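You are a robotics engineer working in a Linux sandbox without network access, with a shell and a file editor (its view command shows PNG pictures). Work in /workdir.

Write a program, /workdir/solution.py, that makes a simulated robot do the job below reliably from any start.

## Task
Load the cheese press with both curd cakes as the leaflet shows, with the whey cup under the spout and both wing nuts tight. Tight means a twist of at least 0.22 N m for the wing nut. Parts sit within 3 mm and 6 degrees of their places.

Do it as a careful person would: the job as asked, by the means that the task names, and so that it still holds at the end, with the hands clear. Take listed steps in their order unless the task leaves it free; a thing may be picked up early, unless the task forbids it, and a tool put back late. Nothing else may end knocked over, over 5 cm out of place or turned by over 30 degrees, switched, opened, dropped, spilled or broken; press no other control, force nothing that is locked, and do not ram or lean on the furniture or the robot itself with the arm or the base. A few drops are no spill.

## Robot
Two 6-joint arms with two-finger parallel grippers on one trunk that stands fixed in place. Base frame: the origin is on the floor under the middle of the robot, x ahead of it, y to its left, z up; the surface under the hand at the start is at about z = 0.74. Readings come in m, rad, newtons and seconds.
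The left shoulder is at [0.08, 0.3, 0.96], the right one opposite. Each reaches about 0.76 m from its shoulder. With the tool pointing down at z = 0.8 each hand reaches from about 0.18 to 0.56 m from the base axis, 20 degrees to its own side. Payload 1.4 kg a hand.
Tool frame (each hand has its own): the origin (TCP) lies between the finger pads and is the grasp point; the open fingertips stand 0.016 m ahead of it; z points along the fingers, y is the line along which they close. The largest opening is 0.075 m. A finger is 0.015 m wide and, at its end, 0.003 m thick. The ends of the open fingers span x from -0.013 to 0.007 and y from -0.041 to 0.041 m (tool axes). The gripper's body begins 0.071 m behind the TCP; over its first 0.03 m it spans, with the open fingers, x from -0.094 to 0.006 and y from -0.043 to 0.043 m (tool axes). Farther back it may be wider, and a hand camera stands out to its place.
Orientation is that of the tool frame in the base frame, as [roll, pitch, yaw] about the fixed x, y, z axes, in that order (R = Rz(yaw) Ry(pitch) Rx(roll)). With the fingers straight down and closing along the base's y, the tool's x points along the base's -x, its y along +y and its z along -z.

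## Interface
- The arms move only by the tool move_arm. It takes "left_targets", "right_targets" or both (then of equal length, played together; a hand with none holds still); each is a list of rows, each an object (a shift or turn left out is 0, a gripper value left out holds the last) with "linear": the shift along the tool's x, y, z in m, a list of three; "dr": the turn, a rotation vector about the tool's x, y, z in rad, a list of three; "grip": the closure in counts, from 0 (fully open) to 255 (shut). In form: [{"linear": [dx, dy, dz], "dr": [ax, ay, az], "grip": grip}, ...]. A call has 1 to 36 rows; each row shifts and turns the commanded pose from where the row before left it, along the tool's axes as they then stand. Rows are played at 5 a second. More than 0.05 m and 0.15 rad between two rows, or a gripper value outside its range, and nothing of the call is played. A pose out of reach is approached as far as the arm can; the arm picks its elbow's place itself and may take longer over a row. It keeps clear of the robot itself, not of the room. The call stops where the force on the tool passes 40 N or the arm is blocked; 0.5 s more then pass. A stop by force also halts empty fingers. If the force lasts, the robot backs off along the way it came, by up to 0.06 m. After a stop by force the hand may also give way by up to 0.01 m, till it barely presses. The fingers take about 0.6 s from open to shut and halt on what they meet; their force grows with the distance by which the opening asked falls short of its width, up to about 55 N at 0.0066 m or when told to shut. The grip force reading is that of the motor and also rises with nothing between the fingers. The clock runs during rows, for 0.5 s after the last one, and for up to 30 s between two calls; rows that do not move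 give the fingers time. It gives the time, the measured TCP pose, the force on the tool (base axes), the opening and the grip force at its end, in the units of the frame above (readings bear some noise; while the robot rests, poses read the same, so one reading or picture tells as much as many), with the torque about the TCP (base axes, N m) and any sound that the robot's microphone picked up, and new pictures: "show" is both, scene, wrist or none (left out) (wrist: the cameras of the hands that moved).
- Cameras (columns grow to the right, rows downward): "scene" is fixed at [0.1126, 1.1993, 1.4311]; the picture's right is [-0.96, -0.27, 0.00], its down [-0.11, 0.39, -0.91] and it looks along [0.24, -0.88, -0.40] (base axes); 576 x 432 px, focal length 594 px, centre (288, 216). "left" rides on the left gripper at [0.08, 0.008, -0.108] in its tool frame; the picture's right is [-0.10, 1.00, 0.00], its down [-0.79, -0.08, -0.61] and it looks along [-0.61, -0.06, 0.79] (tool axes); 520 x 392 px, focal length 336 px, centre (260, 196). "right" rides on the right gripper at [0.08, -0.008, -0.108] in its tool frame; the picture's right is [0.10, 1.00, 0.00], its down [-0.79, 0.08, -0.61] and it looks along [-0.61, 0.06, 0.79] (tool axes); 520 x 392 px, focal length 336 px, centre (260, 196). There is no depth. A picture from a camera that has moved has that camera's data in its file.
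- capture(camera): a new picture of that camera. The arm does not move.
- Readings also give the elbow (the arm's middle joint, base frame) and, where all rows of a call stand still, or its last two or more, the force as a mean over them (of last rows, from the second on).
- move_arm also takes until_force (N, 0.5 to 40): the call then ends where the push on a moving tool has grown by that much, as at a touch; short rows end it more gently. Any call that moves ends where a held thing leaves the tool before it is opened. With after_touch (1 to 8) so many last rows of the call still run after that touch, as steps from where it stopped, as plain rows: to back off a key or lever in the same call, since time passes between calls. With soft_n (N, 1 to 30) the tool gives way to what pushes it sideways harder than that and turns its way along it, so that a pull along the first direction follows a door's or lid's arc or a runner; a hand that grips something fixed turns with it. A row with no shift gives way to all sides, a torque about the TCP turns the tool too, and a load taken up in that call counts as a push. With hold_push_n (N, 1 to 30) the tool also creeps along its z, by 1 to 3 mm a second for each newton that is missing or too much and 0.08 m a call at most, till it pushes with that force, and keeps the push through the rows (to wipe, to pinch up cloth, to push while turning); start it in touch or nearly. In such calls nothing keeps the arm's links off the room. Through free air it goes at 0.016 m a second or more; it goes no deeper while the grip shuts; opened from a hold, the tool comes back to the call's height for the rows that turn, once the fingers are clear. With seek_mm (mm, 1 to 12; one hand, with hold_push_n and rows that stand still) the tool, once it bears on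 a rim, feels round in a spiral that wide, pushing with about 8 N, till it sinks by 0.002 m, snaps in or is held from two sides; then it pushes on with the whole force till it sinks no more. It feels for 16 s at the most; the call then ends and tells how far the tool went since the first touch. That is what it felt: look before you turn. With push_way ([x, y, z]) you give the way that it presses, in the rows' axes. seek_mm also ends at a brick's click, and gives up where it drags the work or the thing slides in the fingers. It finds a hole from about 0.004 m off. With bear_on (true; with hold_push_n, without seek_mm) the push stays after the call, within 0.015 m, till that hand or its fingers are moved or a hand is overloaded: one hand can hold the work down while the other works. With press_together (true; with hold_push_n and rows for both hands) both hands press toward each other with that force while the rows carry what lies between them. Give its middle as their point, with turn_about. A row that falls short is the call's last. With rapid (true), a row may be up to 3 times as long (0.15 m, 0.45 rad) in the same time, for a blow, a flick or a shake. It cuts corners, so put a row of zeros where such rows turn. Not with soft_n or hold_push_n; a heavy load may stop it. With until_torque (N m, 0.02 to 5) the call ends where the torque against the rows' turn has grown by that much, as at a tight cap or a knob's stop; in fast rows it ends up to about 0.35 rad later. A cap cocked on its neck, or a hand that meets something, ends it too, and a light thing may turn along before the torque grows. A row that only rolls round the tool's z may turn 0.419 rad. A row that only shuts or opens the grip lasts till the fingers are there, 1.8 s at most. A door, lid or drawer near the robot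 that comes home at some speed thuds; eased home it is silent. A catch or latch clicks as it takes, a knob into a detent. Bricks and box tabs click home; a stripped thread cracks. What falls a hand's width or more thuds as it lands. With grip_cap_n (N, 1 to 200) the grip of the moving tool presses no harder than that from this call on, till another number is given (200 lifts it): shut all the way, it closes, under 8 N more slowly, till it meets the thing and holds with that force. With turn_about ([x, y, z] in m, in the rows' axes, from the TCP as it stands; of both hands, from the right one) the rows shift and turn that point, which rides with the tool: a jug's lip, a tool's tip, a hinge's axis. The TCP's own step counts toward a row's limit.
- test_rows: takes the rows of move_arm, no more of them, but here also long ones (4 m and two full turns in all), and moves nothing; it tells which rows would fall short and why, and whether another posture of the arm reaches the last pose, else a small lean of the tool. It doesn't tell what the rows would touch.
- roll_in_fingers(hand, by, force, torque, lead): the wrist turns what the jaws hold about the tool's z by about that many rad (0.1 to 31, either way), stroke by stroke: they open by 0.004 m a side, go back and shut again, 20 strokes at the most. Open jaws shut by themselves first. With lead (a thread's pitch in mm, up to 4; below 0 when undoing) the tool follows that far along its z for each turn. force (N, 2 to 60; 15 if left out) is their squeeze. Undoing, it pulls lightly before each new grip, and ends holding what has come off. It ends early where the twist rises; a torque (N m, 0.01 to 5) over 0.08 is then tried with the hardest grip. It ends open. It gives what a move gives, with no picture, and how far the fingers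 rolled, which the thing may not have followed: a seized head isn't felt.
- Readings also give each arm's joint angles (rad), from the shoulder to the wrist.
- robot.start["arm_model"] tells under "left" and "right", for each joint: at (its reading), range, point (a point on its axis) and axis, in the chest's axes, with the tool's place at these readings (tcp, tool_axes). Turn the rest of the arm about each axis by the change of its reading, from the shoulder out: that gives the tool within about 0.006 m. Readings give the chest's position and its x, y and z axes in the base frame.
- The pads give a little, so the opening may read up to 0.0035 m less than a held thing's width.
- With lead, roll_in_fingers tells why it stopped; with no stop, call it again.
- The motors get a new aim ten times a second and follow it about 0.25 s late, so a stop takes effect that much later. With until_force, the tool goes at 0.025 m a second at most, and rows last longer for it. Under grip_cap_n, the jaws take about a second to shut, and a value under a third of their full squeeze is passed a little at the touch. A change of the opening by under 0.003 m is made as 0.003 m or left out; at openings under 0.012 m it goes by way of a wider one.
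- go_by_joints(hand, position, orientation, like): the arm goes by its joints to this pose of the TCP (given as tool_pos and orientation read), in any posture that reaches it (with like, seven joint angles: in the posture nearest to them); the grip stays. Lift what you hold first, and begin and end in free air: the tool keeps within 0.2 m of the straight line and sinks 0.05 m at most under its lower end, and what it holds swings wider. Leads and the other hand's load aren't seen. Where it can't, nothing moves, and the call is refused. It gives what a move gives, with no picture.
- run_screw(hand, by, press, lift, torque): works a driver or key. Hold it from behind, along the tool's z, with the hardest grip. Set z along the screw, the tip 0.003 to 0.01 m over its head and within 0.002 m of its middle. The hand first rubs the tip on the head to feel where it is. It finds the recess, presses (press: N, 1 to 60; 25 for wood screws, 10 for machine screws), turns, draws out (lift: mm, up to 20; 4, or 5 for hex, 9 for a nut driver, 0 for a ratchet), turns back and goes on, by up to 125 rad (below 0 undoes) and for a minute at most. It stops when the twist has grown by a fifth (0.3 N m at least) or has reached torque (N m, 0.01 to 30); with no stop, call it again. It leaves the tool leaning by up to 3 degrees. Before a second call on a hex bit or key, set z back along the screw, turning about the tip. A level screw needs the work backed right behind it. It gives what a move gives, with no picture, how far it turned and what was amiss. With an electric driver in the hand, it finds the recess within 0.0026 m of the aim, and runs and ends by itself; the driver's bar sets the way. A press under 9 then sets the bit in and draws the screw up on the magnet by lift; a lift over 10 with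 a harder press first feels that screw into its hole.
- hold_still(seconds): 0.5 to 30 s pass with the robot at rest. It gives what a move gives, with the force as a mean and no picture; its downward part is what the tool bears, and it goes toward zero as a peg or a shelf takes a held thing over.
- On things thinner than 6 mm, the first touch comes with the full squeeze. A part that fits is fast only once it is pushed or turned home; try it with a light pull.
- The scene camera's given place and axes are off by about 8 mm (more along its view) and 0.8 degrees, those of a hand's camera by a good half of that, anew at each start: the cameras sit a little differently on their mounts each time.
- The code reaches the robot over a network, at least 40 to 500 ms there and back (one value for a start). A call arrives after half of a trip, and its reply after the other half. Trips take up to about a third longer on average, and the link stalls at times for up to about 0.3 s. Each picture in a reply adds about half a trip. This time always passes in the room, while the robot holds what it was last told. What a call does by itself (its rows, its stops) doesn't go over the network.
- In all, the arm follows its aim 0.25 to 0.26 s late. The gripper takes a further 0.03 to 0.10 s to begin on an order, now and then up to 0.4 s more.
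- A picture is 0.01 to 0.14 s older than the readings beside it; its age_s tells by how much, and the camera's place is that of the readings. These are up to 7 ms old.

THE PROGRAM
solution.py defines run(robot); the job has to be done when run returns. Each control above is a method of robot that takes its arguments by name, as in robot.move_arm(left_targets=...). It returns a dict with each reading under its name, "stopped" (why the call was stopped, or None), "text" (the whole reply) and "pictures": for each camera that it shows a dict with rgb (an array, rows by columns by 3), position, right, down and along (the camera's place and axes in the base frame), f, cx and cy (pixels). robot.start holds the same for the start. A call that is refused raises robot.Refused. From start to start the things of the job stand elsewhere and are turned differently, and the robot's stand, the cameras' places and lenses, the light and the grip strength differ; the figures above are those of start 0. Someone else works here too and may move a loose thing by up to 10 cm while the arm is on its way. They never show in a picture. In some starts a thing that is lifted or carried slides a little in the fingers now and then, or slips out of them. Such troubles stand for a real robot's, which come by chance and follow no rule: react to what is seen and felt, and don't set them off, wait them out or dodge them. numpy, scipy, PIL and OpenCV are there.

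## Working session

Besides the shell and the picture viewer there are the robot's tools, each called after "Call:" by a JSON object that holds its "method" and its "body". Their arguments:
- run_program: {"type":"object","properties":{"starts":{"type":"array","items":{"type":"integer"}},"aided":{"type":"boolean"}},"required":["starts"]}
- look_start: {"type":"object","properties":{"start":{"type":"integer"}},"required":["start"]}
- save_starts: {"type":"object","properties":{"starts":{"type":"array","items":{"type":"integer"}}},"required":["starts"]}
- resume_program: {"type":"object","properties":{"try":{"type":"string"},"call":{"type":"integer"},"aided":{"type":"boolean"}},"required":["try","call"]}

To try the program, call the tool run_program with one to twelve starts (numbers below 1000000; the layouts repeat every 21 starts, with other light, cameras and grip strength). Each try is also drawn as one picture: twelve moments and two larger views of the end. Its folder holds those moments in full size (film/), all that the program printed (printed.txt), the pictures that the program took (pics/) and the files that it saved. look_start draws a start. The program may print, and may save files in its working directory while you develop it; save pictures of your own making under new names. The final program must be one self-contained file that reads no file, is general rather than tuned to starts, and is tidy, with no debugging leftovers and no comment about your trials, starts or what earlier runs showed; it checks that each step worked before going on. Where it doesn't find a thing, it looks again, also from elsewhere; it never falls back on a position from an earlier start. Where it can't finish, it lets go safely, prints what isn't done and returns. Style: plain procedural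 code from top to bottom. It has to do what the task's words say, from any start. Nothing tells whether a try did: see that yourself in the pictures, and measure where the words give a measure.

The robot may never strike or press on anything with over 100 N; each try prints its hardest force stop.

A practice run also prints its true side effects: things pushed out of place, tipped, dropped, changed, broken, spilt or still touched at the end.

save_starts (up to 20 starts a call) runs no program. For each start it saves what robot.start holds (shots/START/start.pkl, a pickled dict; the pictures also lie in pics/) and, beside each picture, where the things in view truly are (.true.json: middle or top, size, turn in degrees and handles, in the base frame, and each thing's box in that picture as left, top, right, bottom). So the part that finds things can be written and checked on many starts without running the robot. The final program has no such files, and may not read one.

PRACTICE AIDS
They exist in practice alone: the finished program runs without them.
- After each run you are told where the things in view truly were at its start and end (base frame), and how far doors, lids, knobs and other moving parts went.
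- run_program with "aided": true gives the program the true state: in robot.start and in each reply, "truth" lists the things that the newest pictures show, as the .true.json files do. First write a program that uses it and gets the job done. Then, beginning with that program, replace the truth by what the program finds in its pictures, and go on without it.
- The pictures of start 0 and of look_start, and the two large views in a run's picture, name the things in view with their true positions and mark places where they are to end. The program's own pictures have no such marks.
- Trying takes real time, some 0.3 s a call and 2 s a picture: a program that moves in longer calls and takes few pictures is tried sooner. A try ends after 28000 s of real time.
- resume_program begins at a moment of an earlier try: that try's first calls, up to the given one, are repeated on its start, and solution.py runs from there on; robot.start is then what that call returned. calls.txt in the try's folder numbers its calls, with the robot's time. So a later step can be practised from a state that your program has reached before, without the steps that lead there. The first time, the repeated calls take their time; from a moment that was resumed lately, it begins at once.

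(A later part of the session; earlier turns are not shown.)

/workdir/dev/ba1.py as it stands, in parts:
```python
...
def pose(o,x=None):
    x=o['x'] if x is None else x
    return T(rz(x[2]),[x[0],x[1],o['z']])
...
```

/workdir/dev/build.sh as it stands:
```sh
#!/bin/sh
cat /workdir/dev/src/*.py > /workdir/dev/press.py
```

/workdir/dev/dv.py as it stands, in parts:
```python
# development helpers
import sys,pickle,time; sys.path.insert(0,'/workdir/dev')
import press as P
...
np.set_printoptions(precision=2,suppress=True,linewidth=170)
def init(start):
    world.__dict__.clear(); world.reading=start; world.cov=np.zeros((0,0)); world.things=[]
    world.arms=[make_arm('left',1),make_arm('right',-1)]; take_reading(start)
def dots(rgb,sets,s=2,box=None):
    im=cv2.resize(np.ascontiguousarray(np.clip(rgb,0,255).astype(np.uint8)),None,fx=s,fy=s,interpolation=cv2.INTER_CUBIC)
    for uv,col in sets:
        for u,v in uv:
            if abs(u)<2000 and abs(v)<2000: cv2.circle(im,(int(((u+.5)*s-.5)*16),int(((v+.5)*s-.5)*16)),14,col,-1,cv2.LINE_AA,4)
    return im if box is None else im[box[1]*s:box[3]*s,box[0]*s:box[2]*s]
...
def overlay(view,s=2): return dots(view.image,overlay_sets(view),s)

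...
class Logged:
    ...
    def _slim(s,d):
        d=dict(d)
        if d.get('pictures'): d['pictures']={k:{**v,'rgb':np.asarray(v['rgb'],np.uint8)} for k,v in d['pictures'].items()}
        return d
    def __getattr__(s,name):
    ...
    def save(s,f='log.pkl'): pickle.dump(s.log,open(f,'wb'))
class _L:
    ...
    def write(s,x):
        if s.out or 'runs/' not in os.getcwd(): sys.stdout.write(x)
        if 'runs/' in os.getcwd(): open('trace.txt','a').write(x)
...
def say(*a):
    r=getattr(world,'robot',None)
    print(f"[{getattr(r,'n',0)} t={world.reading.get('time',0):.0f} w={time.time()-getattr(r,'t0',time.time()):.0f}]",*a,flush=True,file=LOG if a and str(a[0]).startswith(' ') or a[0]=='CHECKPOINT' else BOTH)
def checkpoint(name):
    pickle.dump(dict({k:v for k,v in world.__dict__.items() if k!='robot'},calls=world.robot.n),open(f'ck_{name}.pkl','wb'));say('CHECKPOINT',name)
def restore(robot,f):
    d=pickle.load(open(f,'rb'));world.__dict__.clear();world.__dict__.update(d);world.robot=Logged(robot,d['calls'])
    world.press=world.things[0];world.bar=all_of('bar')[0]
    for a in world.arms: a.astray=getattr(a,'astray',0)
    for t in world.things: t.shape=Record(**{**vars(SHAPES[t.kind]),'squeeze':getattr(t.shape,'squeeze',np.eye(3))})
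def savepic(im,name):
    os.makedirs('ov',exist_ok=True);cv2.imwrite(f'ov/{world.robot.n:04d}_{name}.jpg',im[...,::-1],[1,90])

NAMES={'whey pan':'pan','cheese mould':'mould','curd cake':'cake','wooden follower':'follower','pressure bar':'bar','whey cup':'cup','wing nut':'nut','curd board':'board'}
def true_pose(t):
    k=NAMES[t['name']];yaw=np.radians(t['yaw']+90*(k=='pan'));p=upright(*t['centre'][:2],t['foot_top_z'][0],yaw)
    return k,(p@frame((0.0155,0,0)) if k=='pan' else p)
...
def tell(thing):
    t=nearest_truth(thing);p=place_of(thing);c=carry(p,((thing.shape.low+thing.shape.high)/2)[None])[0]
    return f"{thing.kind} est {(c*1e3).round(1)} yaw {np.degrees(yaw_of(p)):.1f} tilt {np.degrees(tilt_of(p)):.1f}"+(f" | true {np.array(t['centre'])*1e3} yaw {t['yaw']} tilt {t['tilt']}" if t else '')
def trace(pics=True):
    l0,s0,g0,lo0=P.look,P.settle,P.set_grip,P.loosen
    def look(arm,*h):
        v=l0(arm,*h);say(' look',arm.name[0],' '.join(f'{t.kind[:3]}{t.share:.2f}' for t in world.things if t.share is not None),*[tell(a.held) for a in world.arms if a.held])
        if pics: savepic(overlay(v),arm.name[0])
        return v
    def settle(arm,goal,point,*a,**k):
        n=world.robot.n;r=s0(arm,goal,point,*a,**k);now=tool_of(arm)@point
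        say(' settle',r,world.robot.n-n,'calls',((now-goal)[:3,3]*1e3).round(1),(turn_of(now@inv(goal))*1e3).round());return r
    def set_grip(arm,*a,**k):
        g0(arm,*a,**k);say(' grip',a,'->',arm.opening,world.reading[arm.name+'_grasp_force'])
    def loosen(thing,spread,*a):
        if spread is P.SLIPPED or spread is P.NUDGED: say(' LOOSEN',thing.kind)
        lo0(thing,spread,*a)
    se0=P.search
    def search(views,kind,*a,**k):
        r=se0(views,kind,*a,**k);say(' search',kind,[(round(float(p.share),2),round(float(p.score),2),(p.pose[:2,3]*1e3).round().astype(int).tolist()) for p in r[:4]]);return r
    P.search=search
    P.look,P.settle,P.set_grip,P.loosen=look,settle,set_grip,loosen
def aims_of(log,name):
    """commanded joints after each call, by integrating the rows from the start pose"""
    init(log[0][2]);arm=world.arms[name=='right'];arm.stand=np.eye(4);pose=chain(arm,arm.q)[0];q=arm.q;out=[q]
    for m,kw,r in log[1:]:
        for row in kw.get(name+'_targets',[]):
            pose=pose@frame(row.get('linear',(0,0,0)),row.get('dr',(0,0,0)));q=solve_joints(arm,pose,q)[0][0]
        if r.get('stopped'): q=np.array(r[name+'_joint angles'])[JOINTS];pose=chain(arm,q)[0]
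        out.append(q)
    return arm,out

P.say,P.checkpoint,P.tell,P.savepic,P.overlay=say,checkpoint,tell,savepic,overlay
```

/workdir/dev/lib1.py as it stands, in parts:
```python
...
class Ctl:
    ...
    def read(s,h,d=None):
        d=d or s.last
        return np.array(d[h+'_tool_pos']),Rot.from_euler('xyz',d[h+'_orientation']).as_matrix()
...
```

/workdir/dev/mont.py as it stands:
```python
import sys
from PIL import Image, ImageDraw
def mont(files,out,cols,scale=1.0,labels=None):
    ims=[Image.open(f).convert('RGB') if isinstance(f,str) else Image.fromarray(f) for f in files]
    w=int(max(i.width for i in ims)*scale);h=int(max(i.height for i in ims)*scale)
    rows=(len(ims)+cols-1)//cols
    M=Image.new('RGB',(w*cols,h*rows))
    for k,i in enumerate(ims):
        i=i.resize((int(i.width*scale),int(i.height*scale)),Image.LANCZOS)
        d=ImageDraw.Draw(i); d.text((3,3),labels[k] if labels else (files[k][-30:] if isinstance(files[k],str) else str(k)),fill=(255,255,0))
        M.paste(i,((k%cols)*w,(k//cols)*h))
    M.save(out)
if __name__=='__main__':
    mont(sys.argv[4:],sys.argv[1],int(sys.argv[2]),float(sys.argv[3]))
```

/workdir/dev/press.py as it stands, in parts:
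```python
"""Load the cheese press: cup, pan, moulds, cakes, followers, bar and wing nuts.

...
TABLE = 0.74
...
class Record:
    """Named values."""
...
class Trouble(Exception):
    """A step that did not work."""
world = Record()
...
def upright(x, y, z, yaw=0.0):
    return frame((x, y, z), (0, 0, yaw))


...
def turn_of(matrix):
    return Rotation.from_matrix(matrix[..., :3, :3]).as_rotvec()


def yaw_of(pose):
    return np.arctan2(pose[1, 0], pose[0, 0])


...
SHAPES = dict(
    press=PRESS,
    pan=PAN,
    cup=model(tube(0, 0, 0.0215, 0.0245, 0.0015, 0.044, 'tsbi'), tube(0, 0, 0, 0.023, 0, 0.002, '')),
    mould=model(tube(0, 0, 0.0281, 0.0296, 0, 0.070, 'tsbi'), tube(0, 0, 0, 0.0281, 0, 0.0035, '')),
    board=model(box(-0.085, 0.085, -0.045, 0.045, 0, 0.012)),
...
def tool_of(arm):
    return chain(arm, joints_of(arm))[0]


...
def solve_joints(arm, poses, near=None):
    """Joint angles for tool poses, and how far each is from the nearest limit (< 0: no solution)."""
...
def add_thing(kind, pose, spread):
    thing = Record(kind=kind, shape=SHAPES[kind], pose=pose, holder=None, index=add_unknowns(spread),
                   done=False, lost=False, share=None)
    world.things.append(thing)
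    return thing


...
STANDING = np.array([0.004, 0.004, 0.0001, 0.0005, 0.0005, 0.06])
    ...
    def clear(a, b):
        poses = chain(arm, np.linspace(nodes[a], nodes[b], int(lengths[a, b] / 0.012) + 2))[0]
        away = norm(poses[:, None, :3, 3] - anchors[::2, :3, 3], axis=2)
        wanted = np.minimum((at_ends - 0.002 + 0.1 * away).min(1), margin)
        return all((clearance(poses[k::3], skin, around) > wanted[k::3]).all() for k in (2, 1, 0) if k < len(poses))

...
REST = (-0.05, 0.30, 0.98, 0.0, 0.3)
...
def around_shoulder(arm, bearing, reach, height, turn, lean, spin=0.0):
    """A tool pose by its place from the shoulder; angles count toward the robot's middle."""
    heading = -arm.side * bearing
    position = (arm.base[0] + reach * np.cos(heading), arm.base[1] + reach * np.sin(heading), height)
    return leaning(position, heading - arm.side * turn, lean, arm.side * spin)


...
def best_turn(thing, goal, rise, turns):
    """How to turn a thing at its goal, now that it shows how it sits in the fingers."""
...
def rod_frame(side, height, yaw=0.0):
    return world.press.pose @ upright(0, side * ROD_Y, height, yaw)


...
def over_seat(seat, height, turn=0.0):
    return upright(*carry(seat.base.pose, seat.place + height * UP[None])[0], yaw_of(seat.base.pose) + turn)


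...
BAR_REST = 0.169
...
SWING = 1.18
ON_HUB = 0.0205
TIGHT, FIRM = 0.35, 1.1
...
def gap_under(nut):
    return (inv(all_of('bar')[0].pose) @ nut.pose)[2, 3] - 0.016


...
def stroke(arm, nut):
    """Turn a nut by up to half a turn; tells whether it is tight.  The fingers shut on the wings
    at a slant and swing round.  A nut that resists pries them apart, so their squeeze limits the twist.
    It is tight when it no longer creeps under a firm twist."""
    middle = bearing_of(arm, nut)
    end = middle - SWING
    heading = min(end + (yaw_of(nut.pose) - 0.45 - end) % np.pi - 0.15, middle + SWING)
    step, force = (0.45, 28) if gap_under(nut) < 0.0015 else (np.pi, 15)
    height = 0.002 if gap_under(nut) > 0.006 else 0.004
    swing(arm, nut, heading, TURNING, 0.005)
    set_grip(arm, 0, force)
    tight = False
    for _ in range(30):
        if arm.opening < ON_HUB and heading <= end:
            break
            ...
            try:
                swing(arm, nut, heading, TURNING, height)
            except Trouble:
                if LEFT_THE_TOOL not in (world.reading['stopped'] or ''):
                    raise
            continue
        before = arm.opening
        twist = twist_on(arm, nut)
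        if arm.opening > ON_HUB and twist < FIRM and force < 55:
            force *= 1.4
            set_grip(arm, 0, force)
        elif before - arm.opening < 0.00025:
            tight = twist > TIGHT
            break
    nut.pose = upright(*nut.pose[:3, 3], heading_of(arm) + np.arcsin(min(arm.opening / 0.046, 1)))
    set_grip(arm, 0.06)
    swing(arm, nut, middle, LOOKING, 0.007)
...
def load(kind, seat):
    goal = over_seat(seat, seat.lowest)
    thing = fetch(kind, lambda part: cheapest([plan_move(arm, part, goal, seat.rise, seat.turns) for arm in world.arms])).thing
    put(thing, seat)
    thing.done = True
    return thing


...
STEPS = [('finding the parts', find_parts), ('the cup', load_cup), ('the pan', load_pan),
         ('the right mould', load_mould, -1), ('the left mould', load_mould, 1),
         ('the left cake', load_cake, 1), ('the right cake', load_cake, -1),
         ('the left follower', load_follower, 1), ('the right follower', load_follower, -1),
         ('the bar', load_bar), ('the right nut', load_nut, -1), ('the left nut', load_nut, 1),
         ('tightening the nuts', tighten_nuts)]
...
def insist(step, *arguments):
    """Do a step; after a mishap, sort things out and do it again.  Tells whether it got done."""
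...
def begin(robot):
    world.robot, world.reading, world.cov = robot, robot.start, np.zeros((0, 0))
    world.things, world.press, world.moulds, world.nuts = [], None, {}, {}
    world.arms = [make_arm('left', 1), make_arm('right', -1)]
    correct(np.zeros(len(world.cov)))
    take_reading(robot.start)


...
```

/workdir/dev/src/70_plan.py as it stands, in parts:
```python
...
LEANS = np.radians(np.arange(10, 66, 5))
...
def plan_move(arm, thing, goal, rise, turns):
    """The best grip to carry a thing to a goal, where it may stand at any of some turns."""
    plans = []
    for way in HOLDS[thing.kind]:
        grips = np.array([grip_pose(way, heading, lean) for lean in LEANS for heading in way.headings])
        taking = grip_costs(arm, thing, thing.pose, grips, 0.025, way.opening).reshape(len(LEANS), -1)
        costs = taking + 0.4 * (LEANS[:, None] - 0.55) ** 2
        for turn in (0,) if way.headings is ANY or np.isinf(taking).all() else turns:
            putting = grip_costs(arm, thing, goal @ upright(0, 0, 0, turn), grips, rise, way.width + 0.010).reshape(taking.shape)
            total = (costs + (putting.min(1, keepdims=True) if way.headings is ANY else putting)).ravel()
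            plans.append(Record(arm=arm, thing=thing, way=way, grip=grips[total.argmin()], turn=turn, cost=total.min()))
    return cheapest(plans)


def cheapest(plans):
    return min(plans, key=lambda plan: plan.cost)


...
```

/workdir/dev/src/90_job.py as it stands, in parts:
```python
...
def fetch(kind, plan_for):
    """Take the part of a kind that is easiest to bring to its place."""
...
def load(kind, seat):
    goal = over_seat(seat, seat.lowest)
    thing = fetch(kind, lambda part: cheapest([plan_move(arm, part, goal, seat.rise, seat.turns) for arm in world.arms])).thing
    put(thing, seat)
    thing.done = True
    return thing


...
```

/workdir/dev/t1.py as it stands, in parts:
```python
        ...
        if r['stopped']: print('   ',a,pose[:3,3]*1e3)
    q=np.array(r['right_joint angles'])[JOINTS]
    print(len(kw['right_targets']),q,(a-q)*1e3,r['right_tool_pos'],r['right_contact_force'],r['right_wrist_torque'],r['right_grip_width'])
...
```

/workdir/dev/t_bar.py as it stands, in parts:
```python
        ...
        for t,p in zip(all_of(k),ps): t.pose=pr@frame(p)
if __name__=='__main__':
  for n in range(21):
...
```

```bash
cd /workdir/dev; python3 - <<'E'
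def sub(f,a,b,n=1):
    s=open(f).read(); assert a in s,(f,a); open(f,'w').write(s.replace(a,b)) 
f='src/86_nuts.py'
sub(f,"heading = min(end + (yaw_of(nut.pose) - 0.45 - end) % np.pi - 0.15, middle + SWING)","heading = np.clip(end + (yaw_of(nut.pose) - 0.45 - end) % np.pi - 0.15, end, middle + SWING)")
sub(f,"ON_HUB = 0.0205","ON_HUB = 0.0182")
sub(f,"force < 55","force < 50")
s=open('dv.py').read()
a=s.index('def init(start):');b=s.index('def dots')
s=s[:a]+'''def init(start):
    world.__dict__.clear(); begin(Record(start=start))
'''+s[b:]
s=s.replace("        if d.get('pictures'): d['pictures']={k:{**v,'rgb':np.asarray(v['rgb'],np.uint8)} for k,v in d['pictures'].items()}\n","        if d.get('pictures'): d['pictures']={k:{**v,'rgb':None} for k,v in d['pictures'].items()}\n")
a=s.index("    world.press=world.things[0];world.bar");b=s.index("def savepic")
s=s[:a]+'''    for a in world.arms:
        if a.held: a.held.shape=Record(**{**vars(SHAPES[a.held.kind]),'squeeze':a.held.shape.squeeze})
    for t in world.things:
        if not t.holder: t.shape=SHAPES[t.kind]
'''+s[b:]
a=s.index("def trace(");b=s.index("def aims_of")
s=s[:a]+'''def wrap(name,after=None,before=None):
    f=getattr(P,name)
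    def g(*a,**k):
        n=getattr(world.robot,'n',0)
        if before: before(*a,**k)
        r=f(*a,**k)
        if after: after(r,n,*a,**k)
        return r
    setattr(P,name,g)
def desc(p):
    if not np.isfinite(p.cost): return 'NONE'
    a=p.thing.pose@p.grip
    return '%s %s %.1f w%d l%d h%d'%(p.thing.kind,p.arm.name[0],p.cost,p.way.width*1e3,round(np.degrees(np.arccos(-a[2,2]))),round(np.degrees(np.arctan2(a[1,2],a[0,2]))))
def tw(arm):
    return world.reading[arm.name+'_wrist_torque'][2]
def trace(pics=True):
    def look(v,n,arm,*h):
        say(' look',arm.name[0],' '.join(f'{t.kind[:3]}{t.share:.2f}' for t in world.things if t.share is not None),*[tell(a.held) for a in world.arms if a.held])
        if pics: savepic(overlay(v),arm.name[0])
    def settle(r,n,arm,goal,point,*a,**k):
        now=tool_of(arm)@point
        if world.robot.n>n: say(' settle',r,world.robot.n-n,'calls',((now-goal)[:3,3]*1e3).round(1),(turn_of(now@inv(goal))*1e3).round())
    wrap('look',look);wrap('settle',settle)
    wrap('set_grip',lambda r,n,arm,*a:say(' grip',a,'->',arm.opening,world.reading[arm.name+'_grasp_force']))
    wrap('loosen',before=lambda t,sp,*a:say(' LOOSEN',t.kind) if sp is P.SLIPPED or sp is P.NUDGED else 0)
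    wrap('search',lambda r,n,v,kind,*a,**k:say(' search',kind,[(round(float(p.share),2),round(float(p.score),2),(p.pose[:2,3]*1e3).round().astype(int).tolist()) for p in r[:4]]))
    wrap('take',lambda r,n,p:say(' TAKEN',tell(p.thing)),lambda p:say(' TAKE',desc(p),tell(p.thing)))
    wrap('line_up',lambda r,n,t,*a:say(' LINED',tell(t)))
    wrap('set_down',lambda r,n,t,*a:say(' SETDOWN',tell(t)))
    wrap('put',lambda r,n,t,*a:say(' PUT',tell(t)))
    wrap('pass_bar',lambda r,n,p:say(' PASSED',tell(p.thing)))
    wrap('thread_bar',lambda r,n,t:say(' PUT',tell(t)))
    wrap('find_again',lambda r,n,t:say(' FOUND',tell(t)))
    wrap('twist_on',lambda r,n,arm,nut:say(' twist',round(r,2),arm.opening,world.reading[arm.name+'_grasp_force']))
    wrap('stroke',lambda r,n,arm,nut:say(' STROKE',arm.name[0],r,round(gap_under(nut),4),tell(nut)))
    wrap('screw',lambda r,n,*a:say(' SCREW',a,r))
    v0=P.take_view
    def take_view(arm): world.view=v0(arm);return world.view
    P.take_view=take_view
    if pics: wrap('see_nut',lambda r,n,arm,nut:savepic(overlay(world.view),arm.name[0]))
    i0=Trouble.__init__
    def ti(s,msg):
        import traceback;i0(s,msg);say(' TROUBLE',msg,'<',' '.join(f.name for f in traceback.extract_stack()[:-1] if f.filename.endswith('press.py'))[-90:])
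    Trouble.__init__=ti
'''+s[b:]
s=s.replace("if k!='robot'}","if k not in('robot','view')}").replace("P.say,P.checkpoint,P.tell,P.savepic,P.overlay=say,checkpoint,tell,savepic,overlay","")
open('dv.py','w').write(s)
E
cat > steps.py <<'E'
from dv import *
import glob,resource
def go(robot,runs=None,until=None,then=None,more=()):
    """runs: folders whose checkpoint is matched to robot.start"""
    try:
        first=0
        if robot.start['time']>0:
            key=lambda r:np.r_[r['left_joint angles'],r['right_joint angles'],1e-4*r['time']]
            d,f=min((np.abs(key(pickle.load(open(f,'rb'))['reading'])-key(robot.start)).max(),f) for r in runs for f in glob.glob(f'/workdir/runs/{r}/ck_*.pkl'))
            restore(robot,f);first=int(f.split('ck_')[1][:2])+1 if then is None else then;say('resumed',f,d)
        else: begin(Logged(robot))
        trace()
        S=list(P.STEPS)+list(more)
        for k,(name,f,*a) in enumerate(S):
            if k<first: continue
            if not P.insist(f,*a): say('NOT DONE',name);break
            checkpoint('%02d'%k)
            if k==until: break
        else: say('ALL DONE')
        if until is None: P.insist(P.withdraw)
    except Exception as e:
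        import traceback;tb=traceback.extract_tb(e.__traceback__);say('CRASH',repr(e),[f'{f.name}:{f.lineno}' for f in tb[1:]])
    finally:
        u=resource.getrusage(0);say(' END cpu',round(u.ru_utime),'MB',u.ru_maxrss//1000);world.robot.save()
E
cat > t_plan.py <<'E'
import sys,pickle,glob; sys.path.insert(0,'/workdir/dev')
from dv import *
def layout(n):
    st=pickle.load(open(f'/workdir/shots/{n}/start.pkl','rb'));init(st)
    for a in world.arms: a.errors[:]=0;a.q=solve_joints(a,around_shoulder(a,*REST))[0][0]
    tr={}
    for f in glob.glob(f'/workdir/shots/{n}/pics/*.true.json'):
        d=json.load(open(f))
        for t in (d if isinstance(d,list) else d.get('things',d)):
            if t['name'] in NAMES: tr[t['name'],tuple(t['centre'])]=t
    world.press=add_thing('press',upright(.59 if n==14 else .537,.05*(n in(2,4,10,18)),TABLE),STANDING)
    for t in tr.values(): add_thing(*true_pose(t),STANDING)
out=[]
def take(p): out.append(desc(p));t=p.thing;t.holder=p.arm;p.arm.way=p.way;t.pose=inv(p.grip)
def put(t,seat):
    turn=best_turn(t,over_seat(seat,seat.lowest),seat.rise,seat.turns);h=over_seat(seat,0,turn)@inv(t.pose);out[-1]+='>%d'%np.degrees(np.arctan2(h[1,2],h[0,2]));t.holder=None;t.pose=over_seat(seat,0,turn)
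def set_down(t,place): t.holder=None;t.pose=place;out[-1]+=' MOVED to %s'%place[:2,3]
def thread(t): t.holder=None;t.pose=rod_frame(0,BAR_REST,np.pi/2)
P.take,P.put,P.set_down,P.pass_bar,P.thread_bar=take,put,set_down,lambda p:0,thread
if __name__=='__main__':
  for n in map(int,sys.argv[1:]):
    layout(n);out.clear();t0=time.time()
    for name,f,*a in STEPS[1:-1]:
        try: f(*a)
        except (Trouble,ValueError) as e: out.append('FAIL '+str(e));break
    print(n,' | '.join(out),round(time.time()-t0),flush=True)
E
sh build.sh; export OMP_NUM_THREADS=1 OPENBLAS_NUM_THREADS=1; (python3 t_plan.py 0 1 2 3 4 5 6 7 8 9 > /tmp/a.txt 2>&1 & python3 t_plan.py 14 10 11 12 13 15 16 17 18 19 20 > /tmp/b.txt 2>&1; wait); cat /tmp/a.txt /tmp/b.txt | sed 's/follower/fol/g; s/mould/mou/g; s/ w[0-9]*//g'
```

```text
0 cup l 0.8 l45 h-14>0 | pan l 2.7 l15 h20>0 | mou l 0.7 l45 h42>-50 | mou r 1.1 l55 h68>0 | cake l 1.1 l50 h-81>10 | cake l 1.2 l50 h-71>-40 | fol r 0.8 l45 h50>39 | fol r 0.8 l40 h67>0 | bar r 4.0 l30 h-9 | nut r 1.3 l30 h-37>30 | nut r 4.5 l45 h72>50 23
1 cup l 0.8 l40 h-23>0 | pan l 2.7 l20 h-29>0 | mou l 0.7 l45 h60>-49 | mou l 1.1 l55 h-53>0 | cake l 1.1 l50 h-76>10 | cake r 1.2 l45 h64>-10 | fol r 0.7 l45 h-12>39 | fol r 0.7 l40 h37>0 | bar r 4.1 l35 h10 | nut r 1.3 l30 h-11>30 | nut r 4.1 l45 h-87>49 21
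2 cup l 0.8 l35 h-29>0 | pan l 2.5 l10 h4>0 | mou l 0.6 l45 h-46>-49 | mou r 1.1 l55 h58>0 | cake l 1.2 l50 h-21>9 | cake l 1.2 l50 h-41>-30 | fol r 0.8 l45 h15>39 | fol r 1.3 l55 h65>9 | bar r 4.7 l35 h9 | nut r 1.3 l40 h9>29 | nut r 1.4 l25 h5 MOVED to [0.33 0.  ] | nut l 1.2 l35 h-90>-9 27
3 cup l 0.8 l40 h-10>0 | pan l 2.7 l15 h-1>0 | mou l 0.7 l45 h29>-50 | mou r 0.9 l40 h66>70 | cake l 1.1 l50 h-74>10 | cake l 1.2 l50 h-64>-40 | fol r 0.7 l45 h-8>39 | fol r 0.8 l40 h51>0 | bar r 4.0 l35 h-2 | nut r 1.3 l35 h10>29 | nut r 2.4 l45 h13>49 23
4 cup l 0.9 l35 h-39>0 | pan l 2.8 l25 h-33>0 | mou l 0.7 l45 h-41>-49 | mou r 1.1 l55 h55>0 | cake l 1.1 l45 h-72>19 | cake l 1.1 l45 h-62>-29 | fol r 0.8 l50 h58>40 | fol r 0.8 l45 h-32>9 | bar r 4.7 l35 h-2 | nut r 1.2 l40 h-29>29 | nut r 1.4 l15 h-27 MOVED to [0.33 0.  ] | nut l 1.2 l35 h-90>-9 28
5 cup l 0.8 l40 h-24>0 | pan l 2.7 l15 h11>0 | mou l 0.7 l45 h37>-50 | mou r 0.9 l40 h72>70 | cake l 1.1 l50 h-80>10 | cake l 1.1 l45 h-70>-40 | fol r 0.8 l45 h-1>39 | fol r 0.7 l40 h-23>0 | bar r 4.0 l30 h-9 | nut r 1.2 l40 h9>29 | nut r 4.0 l45 h61>40 22
6 cup l 0.8 l40 h-28>0 | pan l 2.6 l15 h-5>0 | mou l 0.7 l45 h-65>-50 | mou r 0.9 l40 h63>70 | cake l 1.2 l50 h-65>10 | cake l 1.2 l50 h-65>-40 | fol r 0.8 l50 h30>40 | fol r 0.7 l40 h40>0 | bar r 4.4 l25 h6 | nut r 1.3 l35 h20>29 | nut r 2.4 l45 h-21>49 21
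7 cup l 0.9 l35 h-43>0 | pan l 2.8 l25 h-30>0 | mou l 0.7 l45 h61>-50 | mou l 1.1 l55 h-57>0 | cake r 1.2 l45 h-42>40 | cake r 1.2 l45 h-52>-10 | fol r 0.8 l45 h-11>40 | fol r 0.7 l40 h46>0 | bar r 4.0 l35 h3 | nut r 1.3 l35 h-34>29 | nut r 2.4 l45 h-11>49 20
8 cup l 0.8 l40 h-26>0 | pan l 2.6 l15 h-1>0 | mou l 0.7 l45 h34>-50 | mou r 1.1 l55 h75>0 | cake l 1.1 l50 h-66>10 | cake l 1.2 l50 h-66>-39 | fol r 0.8 l45 h-18>39 | fol r 0.8 l40 h52>0 | bar r 4.0 l30 h-1 | nut r 1.3 l35 h4>29 | nut r 3.9 l45 h60>40 19
9 cup l 0.8 l40 h-33>0 | pan l 3.2 l30 h24>0 | mou l 0.7 l45 h35>-50 | mou l 1.1 l55 h-49>0 | cake l 1.1 l50 h-77>10 | cake l 1.2 l50 h-57>-40 | fol r 0.8 l45 h-21>39 | fol r 0.8 l40 h-30>0 | bar r 4.0 l35 h8 | nut r 1.2 l40 h-6>29 | nut r 4.1 l45 h-104>49 19
14 cup l 0.8 l40 h-31>0 | pan l 2.7 l15 h19 MOVED to [0.39 0.48] | pan l 3.0 l25 h0>0 | mou l 0.7 l50 h-37>-39 | mou l 1.1 l55 h-58>0 | cake l 1.2 l55 h-50>0 | cake r 1.3 l50 h50>-9 | fol r 0.9 l50 h-7>30 | fol r 0.8 l45 h-34>10 | bar r 3.7 l30 h5 | nut r 1.4 l40 h38>29 | nut r 1.4 l15 h36 MOVED to [0.33 0.  ] | nut l 1.4 l40 h-90>-29 23
10 cup l 0.8 l40 h-18>0 | pan l 2.5 l10 h-2>0 | mou l 0.7 l45 h43>-49 | mou l 1.1 l20 h70>-70 | cake l 1.1 l45 h-58>19 | cake l 1.1 l50 h-48>-30 | fol r 0.8 l50 h0>40 | fol r 0.8 l50 h28>9 | bar r 4.6 l35 h-6 | nut r 1.3 l35 h-26>29 | nut r 1.4 l15 h-5 MOVED to [0.33 0.  ] | nut l 1.2 l35 h-90>-9 26
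11 cup l 0.8 l40 h-38>0 | pan l 2.6 l15 h-8>0 | mou l 0.7 l45 h-57>-50 | mou r 0.9 l40 h69>70 | cake l 1.2 l50 h-82>9 | cake l 1.1 l45 h-62>-39 | fol r 0.8 l45 h-34>39 | fol r 1.0 l50 h66>10 | bar r 4.0 l30 h-5 | nut r 1.3 l35 h15>29 | nut r 2.4 l45 h-24>49 23
12 cup l 0.8 l40 h-6>0 | pan l 2.7 l15 h17>0 | mou l 0.7 l45 h-64>-50 | mou l 1.1 l55 h-54>0 | cake l 1.2 l50 h-88>10 | cake l 1.1 l45 h-58>-39 | fol r 0.8 l45 h36>40 | fol r 0.8 l45 h76>0 | bar r 3.9 l35 h0 | nut r 1.2 l35 h25>29 | nut r 2.4 l45 h-17>49 24
13 cup l 0.8 l40 h-9>0 | pan l 2.8 l25 h-13>0 | mou l 0.6 l45 h-52>-49 | mou r 0.9 l40 h63>70 | cake l 1.1 l50 h-63>10 | cake l 1.1 l50 h-63>-40 | fol r 0.7 l45 h-13>40 | fol r 0.7 l45 h47>0 | bar r 4.0 l35 h-8 | nut r 1.3 l40 h37>29 | nut r 4.0 l45 h-106>39 22
15 cup l 0.8 l40 h-6>0 | pan l 2.7 l15 h10>0 | mou l 0.7 l45 h42>-50 | mou l 1.1 l55 h-46>0 | cake l 1.1 l45 h-74>9 | cake l 1.1 l45 h-64>-40 | fol r 0.8 l45 h44>40 | fol r 0.8 l45 h57>0 | bar r 3.9 l35 h2 | nut r 1.3 l35 h38>29 | nut r 2.3 l45 h3>49 22
16 cup l 0.8 l40 h-12>0 | pan l 2.7 l15 h7>0 | mou l 0.7 l45 h-44>-50 | mou r 1.0 l40 h62>70 | cake r 1.2 l45 h47>40 | cake r 1.2 l45 h57>-9 | fol r 0.8 l45 h-1>39 | fol r 0.7 l40 h31>0 | bar r 4.1 l30 h0 | nut r 1.3 l40 h16>29 | FAIL min() iterable argument is empty 18
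17 cup l 0.9 l35 h-60>0 | pan l 2.6 l15 h-13>0 | mou r 0.7 l50 h74>-29 | mou r 1.1 l55 h51>0 | cake l 1.2 l50 h-80>9 | cake l 1.1 l45 h-60>-39 | fol r 0.7 l45 h21>39 | fol r 0.7 l45 h42>0 | bar r 3.9 l35 h-3 | nut r 1.2 l35 h-29>29 | nut r 2.4 l45 h28>49 21
18 cup l 0.8 l35 h-2>0 | pan l 2.5 l10 h-6>0 | mou l 0.7 l45 h-43>-50 | mou r 1.1 l55 h60>0 | cake l 1.1 l45 h-72>19 | cake l 1.1 l45 h-62>-29 | fol r 0.8 l50 h33>39 | fol r 0.8 l45 h-23>9 | bar r 4.7 l30 h-4 | nut r 1.3 l35 h-27>29 | nut r 1.4 l10 h12 MOVED to [0.33 0.  ] | nut l 1.2 l35 h-90>-9 23
19 cup l 0.8 l40 h-31>0 | pan l 2.7 l20 h31>0 | mou l 0.7 l45 h-70>-49 | mou r 1.0 l40 h67>69 | cake l 1.1 l50 h-54>9 | cake l 1.2 l50 h-64>-40 | fol r 0.8 l45 h43>39 | fol r 0.7 l45 h3>0 | bar r 3.9 l35 h6 | nut r 1.3 l40 h30>29 | nut r 2.5 l45 h-37>49 19
20 cup l 0.8 l40 h57>0 | pan l 2.7 l15 h8>0 | mou l 0.8 l50 h-71>-40 | mou r 1.1 l55 h52>0 | cake r 1.2 l45 h-55>39 | cake l 1.1 l50 h-55>-39 | fol r 0.8 l45 h-31>40 | fol r 0.8 l45 h45>0 | bar r 4.1 l35 h0 | nut r 1.3 l30 h-15>30 | nut r 2.5 l45 h-35>49 21
```

```bash
cd /workdir/dev; python3 - <<'E'
def sub(f,a,b,n=1):
    s=open(f).read(); assert a in s,(f,a); open(f,'w').write(s.replace(a,b)) 
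sub('src/70_plan.py',"        costs = taking + 0.4 * (LEANS[:, None] - 0.55) ** 2\n","        costs = taking + 0.4 * (LEANS[:, None] - 0.55) ** 2 + 8 * max(-arm.side * thing.pose[1, 3] - 0.05, 0)\n")
sub('src/90_job.py',"""    goal = over_seat(seat, seat.lowest)
    thing = fetch(kind, lambda part: cheapest([plan_move(arm, part, goal, seat.rise, seat.turns) for arm in world.arms])).thing
""","""    goal, arms = over_seat(seat, seat.lowest), [arm for arm in world.arms if arm.side != -seat.rod]
    thing = fetch(kind, lambda part: cheapest([plan_move(arm, part, goal, seat.rise, seat.turns) for arm in arms])).thing
""")
E
sh build.sh; export OMP_NUM_THREADS=1 OPENBLAS_NUM_THREADS=1; python3 t_plan.py 0 14 | sed 's/follower/fol/g; s/mould/mou/g; s/ w[0-9]*//g'
cat > ../solution.py <<'E'
import sys; sys.path.insert(0,'/workdir/dev')
from steps import *
def run(robot): go(robot,[])
E
cat > rep.py <<'E'
import sys,glob,re
for d in sorted(sum([glob.glob(f'/workdir/runs/{a}*') for a in sys.argv[1:]],[])):
    try: L=open(d+'/trace.txt').read().split('\n')
    except OSError: print(d,'no trace');continue
    ck=[l for l in L if 'CHECKPOINT' in l]
    print('==',d[14:],'last',ck[-1] if ck else None,[l[l.index(']')+2:] for l in L if ' END ' in l or 'ALL DONE' in l or 'NOT DONE' in l],'lined',sum('LINED' in l for l in L),'strokes',sum('STROKE' in l for l in L))
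    for l in [l for l in L if 'TROUBLE' in l or 'CRASH' in l or 'FOUND' in l][:9]: print('  ',re.sub(r' w=\d+','',l).replace('insist ','').replace('TROUBLE ','')[:190])
E
free -m | head -2
```

```text
0 cup l 0.8 l45 h-14>0 | pan l 2.7 l15 h20>0 | mou l 0.7 l45 h42>-50 | mou l 1.3 l55 h-62>0 | cake r 1.2 l45 h79>40 | cake r 1.3 l45 h69>-9 | fol r 0.8 l45 h50>40 | fol r 0.8 l40 h67>0 | bar r 4.0 l30 h-9 | nut r 1.3 l30 h-37>30 | nut r 1.4 l10 h-8 MOVED to [0.33 0.  ] | nut l 1.3 l35 h-90>-29 22
14 cup l 0.8 l40 h-31>0 | pan l 2.7 l15 h19 MOVED to [0.39 0.48] | pan l 3.0 l25 h0>0 | mou l 0.7 l50 h-37>-39 | mou l 1.1 l55 h-58>0 | cake r 1.3 l50 h50>30 | cake r 1.3 l50 h-40>-10 | fol r 0.9 l50 h-7>30 | fol r 0.8 l45 h-34>10 | bar r 3.7 l30 h5 | nut r 1.4 l40 h38>29 | nut r 1.4 l15 h36 MOVED to [0.33 0.  ] | nut l 1.4 l40 h-90>-29 17
               total        used        free      shared  buff/cache   available
Mem:            3984         351        3543          13         313        3633
```

Call:
{"method": "run_program", "body": {"starts": [21,22,23,25,26,27,35], "aided": true}}

```text
start 21: the program ran to its end; ended at 1412 s after 803 calls; force stops 0; side effects: none; picture: runs/032_start21/film.png
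truly, at the start (base frame, m): whey pan middle [0.579, 0.25, 0.749], turned -70.0 degrees; cheese mould middle [0.331, 0.287, 0.775], turned -122.0 degrees; curd cake middle [0.337, -0.179, 0.774], turned -101.0 degrees; wooden follower middle [0.45, -0.178, 0.767], turned -63.0 degrees; cheese mould middle [0.442, 0.234, 0.775], turned -88.0 degrees; curd cake middle [0.321, -0.262, 0.774], turned -101.0 degrees; wooden follower middle [0.504, -0.297, 0.767], turned -80.0 degrees; pressure bar middle [0.576, -0.388, 0.748], turned -9.0 degrees; whey cup middle [0.605, 0.403, 0.762], turned -64.0 degrees; wing nut middle [0.477, -0.482, 0.751], turned -127.0 degrees; wing nut middle [0.386, -0.352, 0.751], turned -98.0 degrees; curd board middle [0.329, -0.22, 0.746], turned -101.0 degrees
truly, at the end (base frame, m): whey pan middle [0.524, -0.001, 0.811], turned -90.0 degrees; cheese mould middle [0.539, 0.038, 0.841], turned -64.0 degrees; wooden follower middle [0.54, -0.043, 0.882], turned -135.0 degrees; cheese mould middle [0.539, -0.042, 0.841], turned -168.0 degrees; wooden follower middle [0.539, 0.038, 0.882], turned -11.0 degrees; pressure bar middle [0.538, 0.0, 0.917], turned 90.0 degrees; whey cup middle [0.449, 0.0, 0.772], turned -44.0 degrees; wing nut middle [0.538, -0.1, 0.943], turned -61.0 degrees; wing nut middle [0.335, 0.003, 0.748], turned 1.0 degrees; curd board middle [0.329, -0.22, 0.746], turned -101.0 degrees
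Mishap: the nut is not where it was.
Mishap: the nut is not where it was.
Mishap: the nut cannot be found.
Mishap: the nut cannot be found.
Mishap: the nut cannot be found.
Mishap: the nut cannot be found.
[718 t=1243 w=1742] NOT DONE the left nut
Mishap: the nut cannot be found.
Mishap: the nut cannot be found.

start 22: the program ran to its end; ended at 1606 s after 762 calls; force stops 0; side effects: none; picture: runs/032_start22/film.png
truly, at the start (base frame, m): whey pan middle [0.627, 0.311, 0.749], turned -119.0 degrees; cheese mould middle [0.36, 0.304, 0.775], turned -90.0 degrees; curd cake middle [0.361, -0.185, 0.774], turned -66.0 degrees; wooden follower middle [0.617, -0.219, 0.767], turned -102.0 degrees; cheese mould middle [0.464, 0.199, 0.775], turned -83.0 degrees; curd cake middle [0.395, -0.262, 0.774], turned -66.0 degrees; wooden follower middle [0.529, -0.211, 0.767], turned -83.0 degrees; pressure bar middle [0.546, -0.385, 0.748], turned 10.0 degrees; whey cup middle [0.457, 0.439, 0.762], turned -113.0 degrees; wing nut middle [0.314, -0.457, 0.751], turned -97.0 degrees; wing nut middle [0.489, -0.465, 0.751], turned -101.0 degrees; curd board middle [0.378, -0.224, 0.746], turned -66.0 degrees
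truly, at the end (base frame, m): whey pan middle [0.524, 0.001, 0.811], turned -90.0 degrees; cheese mould middle [0.538, 0.04, 0.841], turned -150.0 degrees; wooden follower middle [0.538, 0.04, 0.882], turned -52.0 degrees; cheese mould middle [0.538, -0.038, 0.841], turned -44.0 degrees; wooden follower middle [0.538, -0.039, 0.882], turned -131.0 degrees; pressure bar middle [0.538, 0.001, 0.917], turned 91.0 degrees; whey cup middle [0.449, 0.0, 0.772], turned -83.0 degrees; wing nut middle [0.538, 0.1, 0.937], turned -75.0 degrees; wing nut middle [0.538, -0.1, 0.935], turned 152.0 degrees; curd board middle [0.378, -0.224, 0.746], turned -66.0 degrees
Mishap: the cup does not sit in its place.
Mishap: the cup does not sit in its place.
[761 t=1602 w=2250] ALL DONE

start 23: the program ran to its end; ended at 1800 s after 752 calls; force stops 0; side effects: none; picture: runs/032_start23/film.png
truly, at the start (base frame, m): whey pan middle [0.562, 0.332, 0.749], turned -86.0 degrees; cheese mould middle [0.407, 0.36, 0.775], turned -56.0 degrees; curd cake middle [0.443, -0.141, 0.774], turned -81.0 degrees; wooden follower middle [0.634, -0.088, 0.767], turned -75.0 degrees; cheese mould middle [0.38, 0.223, 0.775], turned -72.0 degrees; curd cake middle [0.457, -0.224, 0.774], turned -81.0 degrees; wooden follower middle [0.643, -0.194, 0.767], turned -95.0 degrees; pressure bar middle [0.498, -0.339, 0.748], turned 9.0 degrees; whey cup middle [0.413, 0.462, 0.762], turned -69.0 degrees; wing nut middle [0.397, -0.458, 0.751], turned -81.0 degrees; wing nut middle [0.568, -0.456, 0.751], turned -85.0 degrees; curd board middle [0.45, -0.182, 0.746], turned -81.0 degrees
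truly, at the end (base frame, m): whey pan middle [0.524, 0.05, 0.811], turned -90.0 degrees; cheese mould middle [0.539, 0.01, 0.841], turned -66.0 degrees; wooden follower middle [0.538, 0.011, 0.881], turned -132.0 degrees; cheese mould middle [0.538, 0.089, 0.841], turned 2.0 degrees; wooden follower middle [0.538, 0.089, 0.882], turned -63.0 degrees; pressure bar middle [0.539, 0.05, 0.916], turned 90.0 degrees; whey cup middle [0.449, 0.05, 0.772], turned -36.0 degrees; wing nut middle [0.538, -0.05, 0.934], turned 26.0 degrees; wing nut middle [0.538, 0.15, 0.936], turned 81.0 degrees; curd board middle [0.45, -0.182, 0.746], turned -81.0 degrees
Mishap: the mould is not where it was.
Mishap: the right arm stopped in row 7 (right hand): the held thing left the tool; the commanded pose is now the measured one.
[751 t=1796 w=2483] ALL DONE

start 25: the program ran to its end; ended at 1278 s after 653 calls; force stops 0; side effects: none; picture: runs/032_start25/film.png
truly, at the start (base frame, m): whey pan middle [0.646, 0.304, 0.749], turned -123.0 degrees; cheese mould middle [0.418, 0.355, 0.775], turned -91.0 degrees; curd cake middle [0.382, -0.139, 0.774], turned -112.0 degrees; wooden follower middle [0.525, -0.126, 0.767], turned -72.0 degrees; cheese mould middle [0.386, 0.223, 0.775], turned -55.0 degrees; curd cake middle [0.351, -0.217, 0.774], turned -112.0 degrees; wooden follower middle [0.5, -0.213, 0.767], turned -82.0 degrees; pressure bar middle [0.505, -0.359, 0.748], turned -2.0 degrees; whey cup middle [0.367, 0.43, 0.762], turned -89.0 degrees; wing nut middle [0.414, -0.461, 0.751], turned -117.0 degrees; wing nut middle [0.568, -0.453, 0.751], turned -119.0 degrees; curd board middle [0.366, -0.178, 0.746], turned -112.0 degrees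; press leaflet middle [0.745, -0.075, 0.873], turned -99.0 degrees
truly, at the end (base frame, m): whey pan middle [0.523, 0.05, 0.811], turned -90.0 degrees; cheese mould middle [0.539, 0.011, 0.841], turned -100.0 degrees; curd cake middle [0.542, 0.092, 0.883], turned -141.0 degrees; wooden follower middle [0.525, -0.126, 0.767], turned -72.0 degrees; cheese mould middle [0.538, 0.09, 0.841], turned -165.0 degrees; curd cake middle [0.351, -0.217, 0.774], turned -112.0 degrees; wooden follower middle [0.5, -0.213, 0.767], turned -82.0 degrees; pressure bar middle [0.505, -0.359, 0.748], turned -2.0 degrees; whey cup middle [0.449, 0.05, 0.772], turned -46.0 degrees; wing nut middle [0.414, -0.461, 0.751], turned -117.0 degrees; wing nut middle [0.568, -0.453, 0.751], turned -119.0 degrees; curd board middle [0.366, -0.178, 0.746], turned -112.0 degrees
Mishap: the cup is not where it was.
Mishap: the right arm stopped in row 18 (right hand): the held thing left the tool; the commanded pose is now the measured one.
Mishap: the cake cannot be found.
Mishap: the cake cannot be found.
Mishap: the cake cannot be found.
Mishap: the cake cannot be found.
Mishap: the cake cannot be found.
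[407 t=798 w=1115] NOT DONE the left cake
Mishap: the cake cannot be found.
Mishap: the cake cannot be found.
Mishap: the cake cannot be found.
Mishap: the cake cannot be found.
Mishap: the cake cannot be found.
Mishap: the cake cannot be found.

start 26: the program ran to its end; ended at 1923 s after 926 calls; force stops 0; side effects: none; picture: runs/032_start26/film.png
truly, at the start (base frame, m): whey pan middle [0.58, 0.27, 0.749], turned -79.0 degrees; cheese mould middle [0.309, 0.22, 0.775], turned -68.0 degrees; curd cake middle [0.356, -0.139, 0.774], turned -100.0 degrees; wooden follower middle [0.64, -0.225, 0.767], turned -91.0 degrees; cheese mould middle [0.449, 0.226, 0.775], turned -83.0 degrees; curd cake middle [0.342, -0.222, 0.774], turned -100.0 degrees; wooden follower middle [0.555, -0.256, 0.767], turned -93.0 degrees; pressure bar middle [0.523, -0.386, 0.748], turned -9.0 degrees; whey cup middle [0.491, 0.428, 0.762], turned -84.0 degrees; wing nut middle [0.345, -0.328, 0.751], turned -119.0 degrees; wing nut middle [0.58, -0.499, 0.751], turned -81.0 degrees; curd board middle [0.349, -0.181, 0.746], turned -100.0 degrees; press leaflet middle [0.786, 0.131, 0.873], turned -96.0 degrees
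truly, at the end (base frame, m): whey pan middle [0.522, 0.001, 0.811], turned -90.0 degrees; cheese mould middle [0.538, 0.041, 0.841], turned 1.0 degrees; wooden follower middle [0.537, 0.04, 0.882], turned -60.0 degrees; cheese mould middle [0.538, -0.038, 0.841], turned -62.0 degrees; wooden follower middle [0.539, -0.039, 0.882], turned -64.0 degrees; pressure bar middle [0.538, -0.001, 0.917], turned 90.0 degrees; whey cup middle [0.448, 0.001, 0.772], turned -73.0 degrees; wing nut middle [0.538, 0.1, 0.936], turned -66.0 degrees; wing nut middle [0.538, -0.1, 0.936], turned -30.0 degrees; curd board middle [0.349, -0.181, 0.746], turned -100.0 degrees
Mishap: the cup does not sit in its place.
Mishap: the cup is not where it was.
Mishap: the cup does not sit in its place.
Mishap: the cup does not sit in its place.
Mishap: the cup does not sit in its place.
Mishap: the right arm did not get to where it was sent.
[925 t=1920 w=2630] ALL DONE

start 27: the program ran to its end; ended at 2031 s after 772 calls; force stops 0; side effects: none; picture: runs/032_start27/film.png
truly, at the start (base frame, m): whey pan middle [0.56, 0.283, 0.749], turned -95.0 degrees; cheese mould middle [0.346, 0.212, 0.775], turned -117.0 degrees; curd cake middle [0.397, -0.203, 0.774], turned -115.0 degrees; wooden follower middle [0.644, -0.198, 0.767], turned -120.0 degrees; cheese mould middle [0.439, 0.256, 0.775], turned -105.0 degrees; curd cake middle [0.362, -0.279, 0.774], turned -115.0 degrees; wooden follower middle [0.533, -0.206, 0.767], turned -120.0 degrees; pressure bar middle [0.439, -0.399, 0.748], turned 6.0 degrees; whey cup middle [0.421, 0.445, 0.762], turned -98.0 degrees; wing nut middle [0.458, -0.504, 0.751], turned -111.0 degrees; wing nut middle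 [0.531, -0.498, 0.751], turned -70.0 degrees; curd board middle [0.38, -0.241, 0.746], turned -115.0 degrees
truly, at the end (base frame, m): whey pan middle [0.524, -0.001, 0.811], turned -91.0 degrees; cheese mould middle [0.54, 0.039, 0.841], turned -48.0 degrees; wooden follower middle [0.541, 0.038, 0.882], turned -122.0 degrees; cheese mould middle [0.539, -0.042, 0.841], turned -98.0 degrees; wooden follower middle [0.538, -0.041, 0.882], turned -160.0 degrees; pressure bar middle [0.538, 0.0, 0.917], turned 90.0 degrees; whey cup middle [0.448, -0.001, 0.772], turned -67.0 degrees; wing nut middle [0.538, 0.1, 0.936], turned -68.0 degrees; wing nut middle [0.538, -0.1, 0.936], turned -28.0 degrees; curd board middle [0.38, -0.241, 0.746], turned -115.0 degrees
Mishap: the nut is not where it was.
[771 t=2027 w=2726] ALL DONE

start 35: the program ran to its end; ended at 1210 s after 863 calls; force stops 0; side effects: press bar is still touched; picture: runs/032_start35/film.png
truly, at the start (base frame, m): whey pan middle [0.63, 0.269, 0.749], turned -71.0 degrees; cheese mould middle [0.49, 0.312, 0.775], turned -107.0 degrees; curd cake middle [0.42, -0.209, 0.774], turned -80.0 degrees; wooden follower middle [0.677, -0.227, 0.767], turned -97.0 degrees; cheese mould middle [0.475, 0.188, 0.775], turned -98.0 degrees; curd cake middle [0.434, -0.292, 0.774], turned -80.0 degrees; wooden follower middle [0.543, -0.3, 0.767], turned -84.0 degrees; pressure bar middle [0.57, -0.392, 0.748], turned 5.0 degrees; whey cup middle [0.459, 0.396, 0.762], turned -71.0 degrees; wing nut middle [0.367, -0.471, 0.751], turned -54.0 degrees; wing nut middle [0.465, -0.469, 0.751], turned -52.0 degrees; curd board middle [0.427, -0.25, 0.746], turned -80.0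 degrees
truly, at the end (base frame, m): whey pan middle [0.573, 0.001, 0.811], turned -90.0 degrees; cheese mould middle [0.588, -0.038, 0.841], turned -106.0 degrees; wooden follower middle [0.588, 0.041, 0.882], turned -68.0 degrees; cheese mould middle [0.588, 0.041, 0.841], turned -123.0 degrees; wooden follower middle [0.588, -0.039, 0.882], turned -105.0 degrees; pressure bar middle [0.428, 0.313, 0.997], turned -178.0 degrees; whey cup middle [0.499, 0.001, 0.772], turned -40.0 degrees; wing nut middle [0.367, -0.471, 0.751], turned -54.0 degrees; wing nut middle [0.465, -0.469, 0.751], turned -52.0 degrees; curd board middle [0.427, -0.25, 0.746], turned -80.0 degrees
Mishap: the cup does not sit in its place.
Mishap: the pan is not where it was.
Mishap: the bar does not go over the first rod.
Mishap: the bar does not go over the first rod.
Mishap: the bar does not go over the first rod.
Mishap: the bar does not go over the first rod.
Mishap: the bar does not go over the first rod.
Mishap: the bar does not go over the first rod.
[859 t=1196 w=1900] NOT DONE the bar
```

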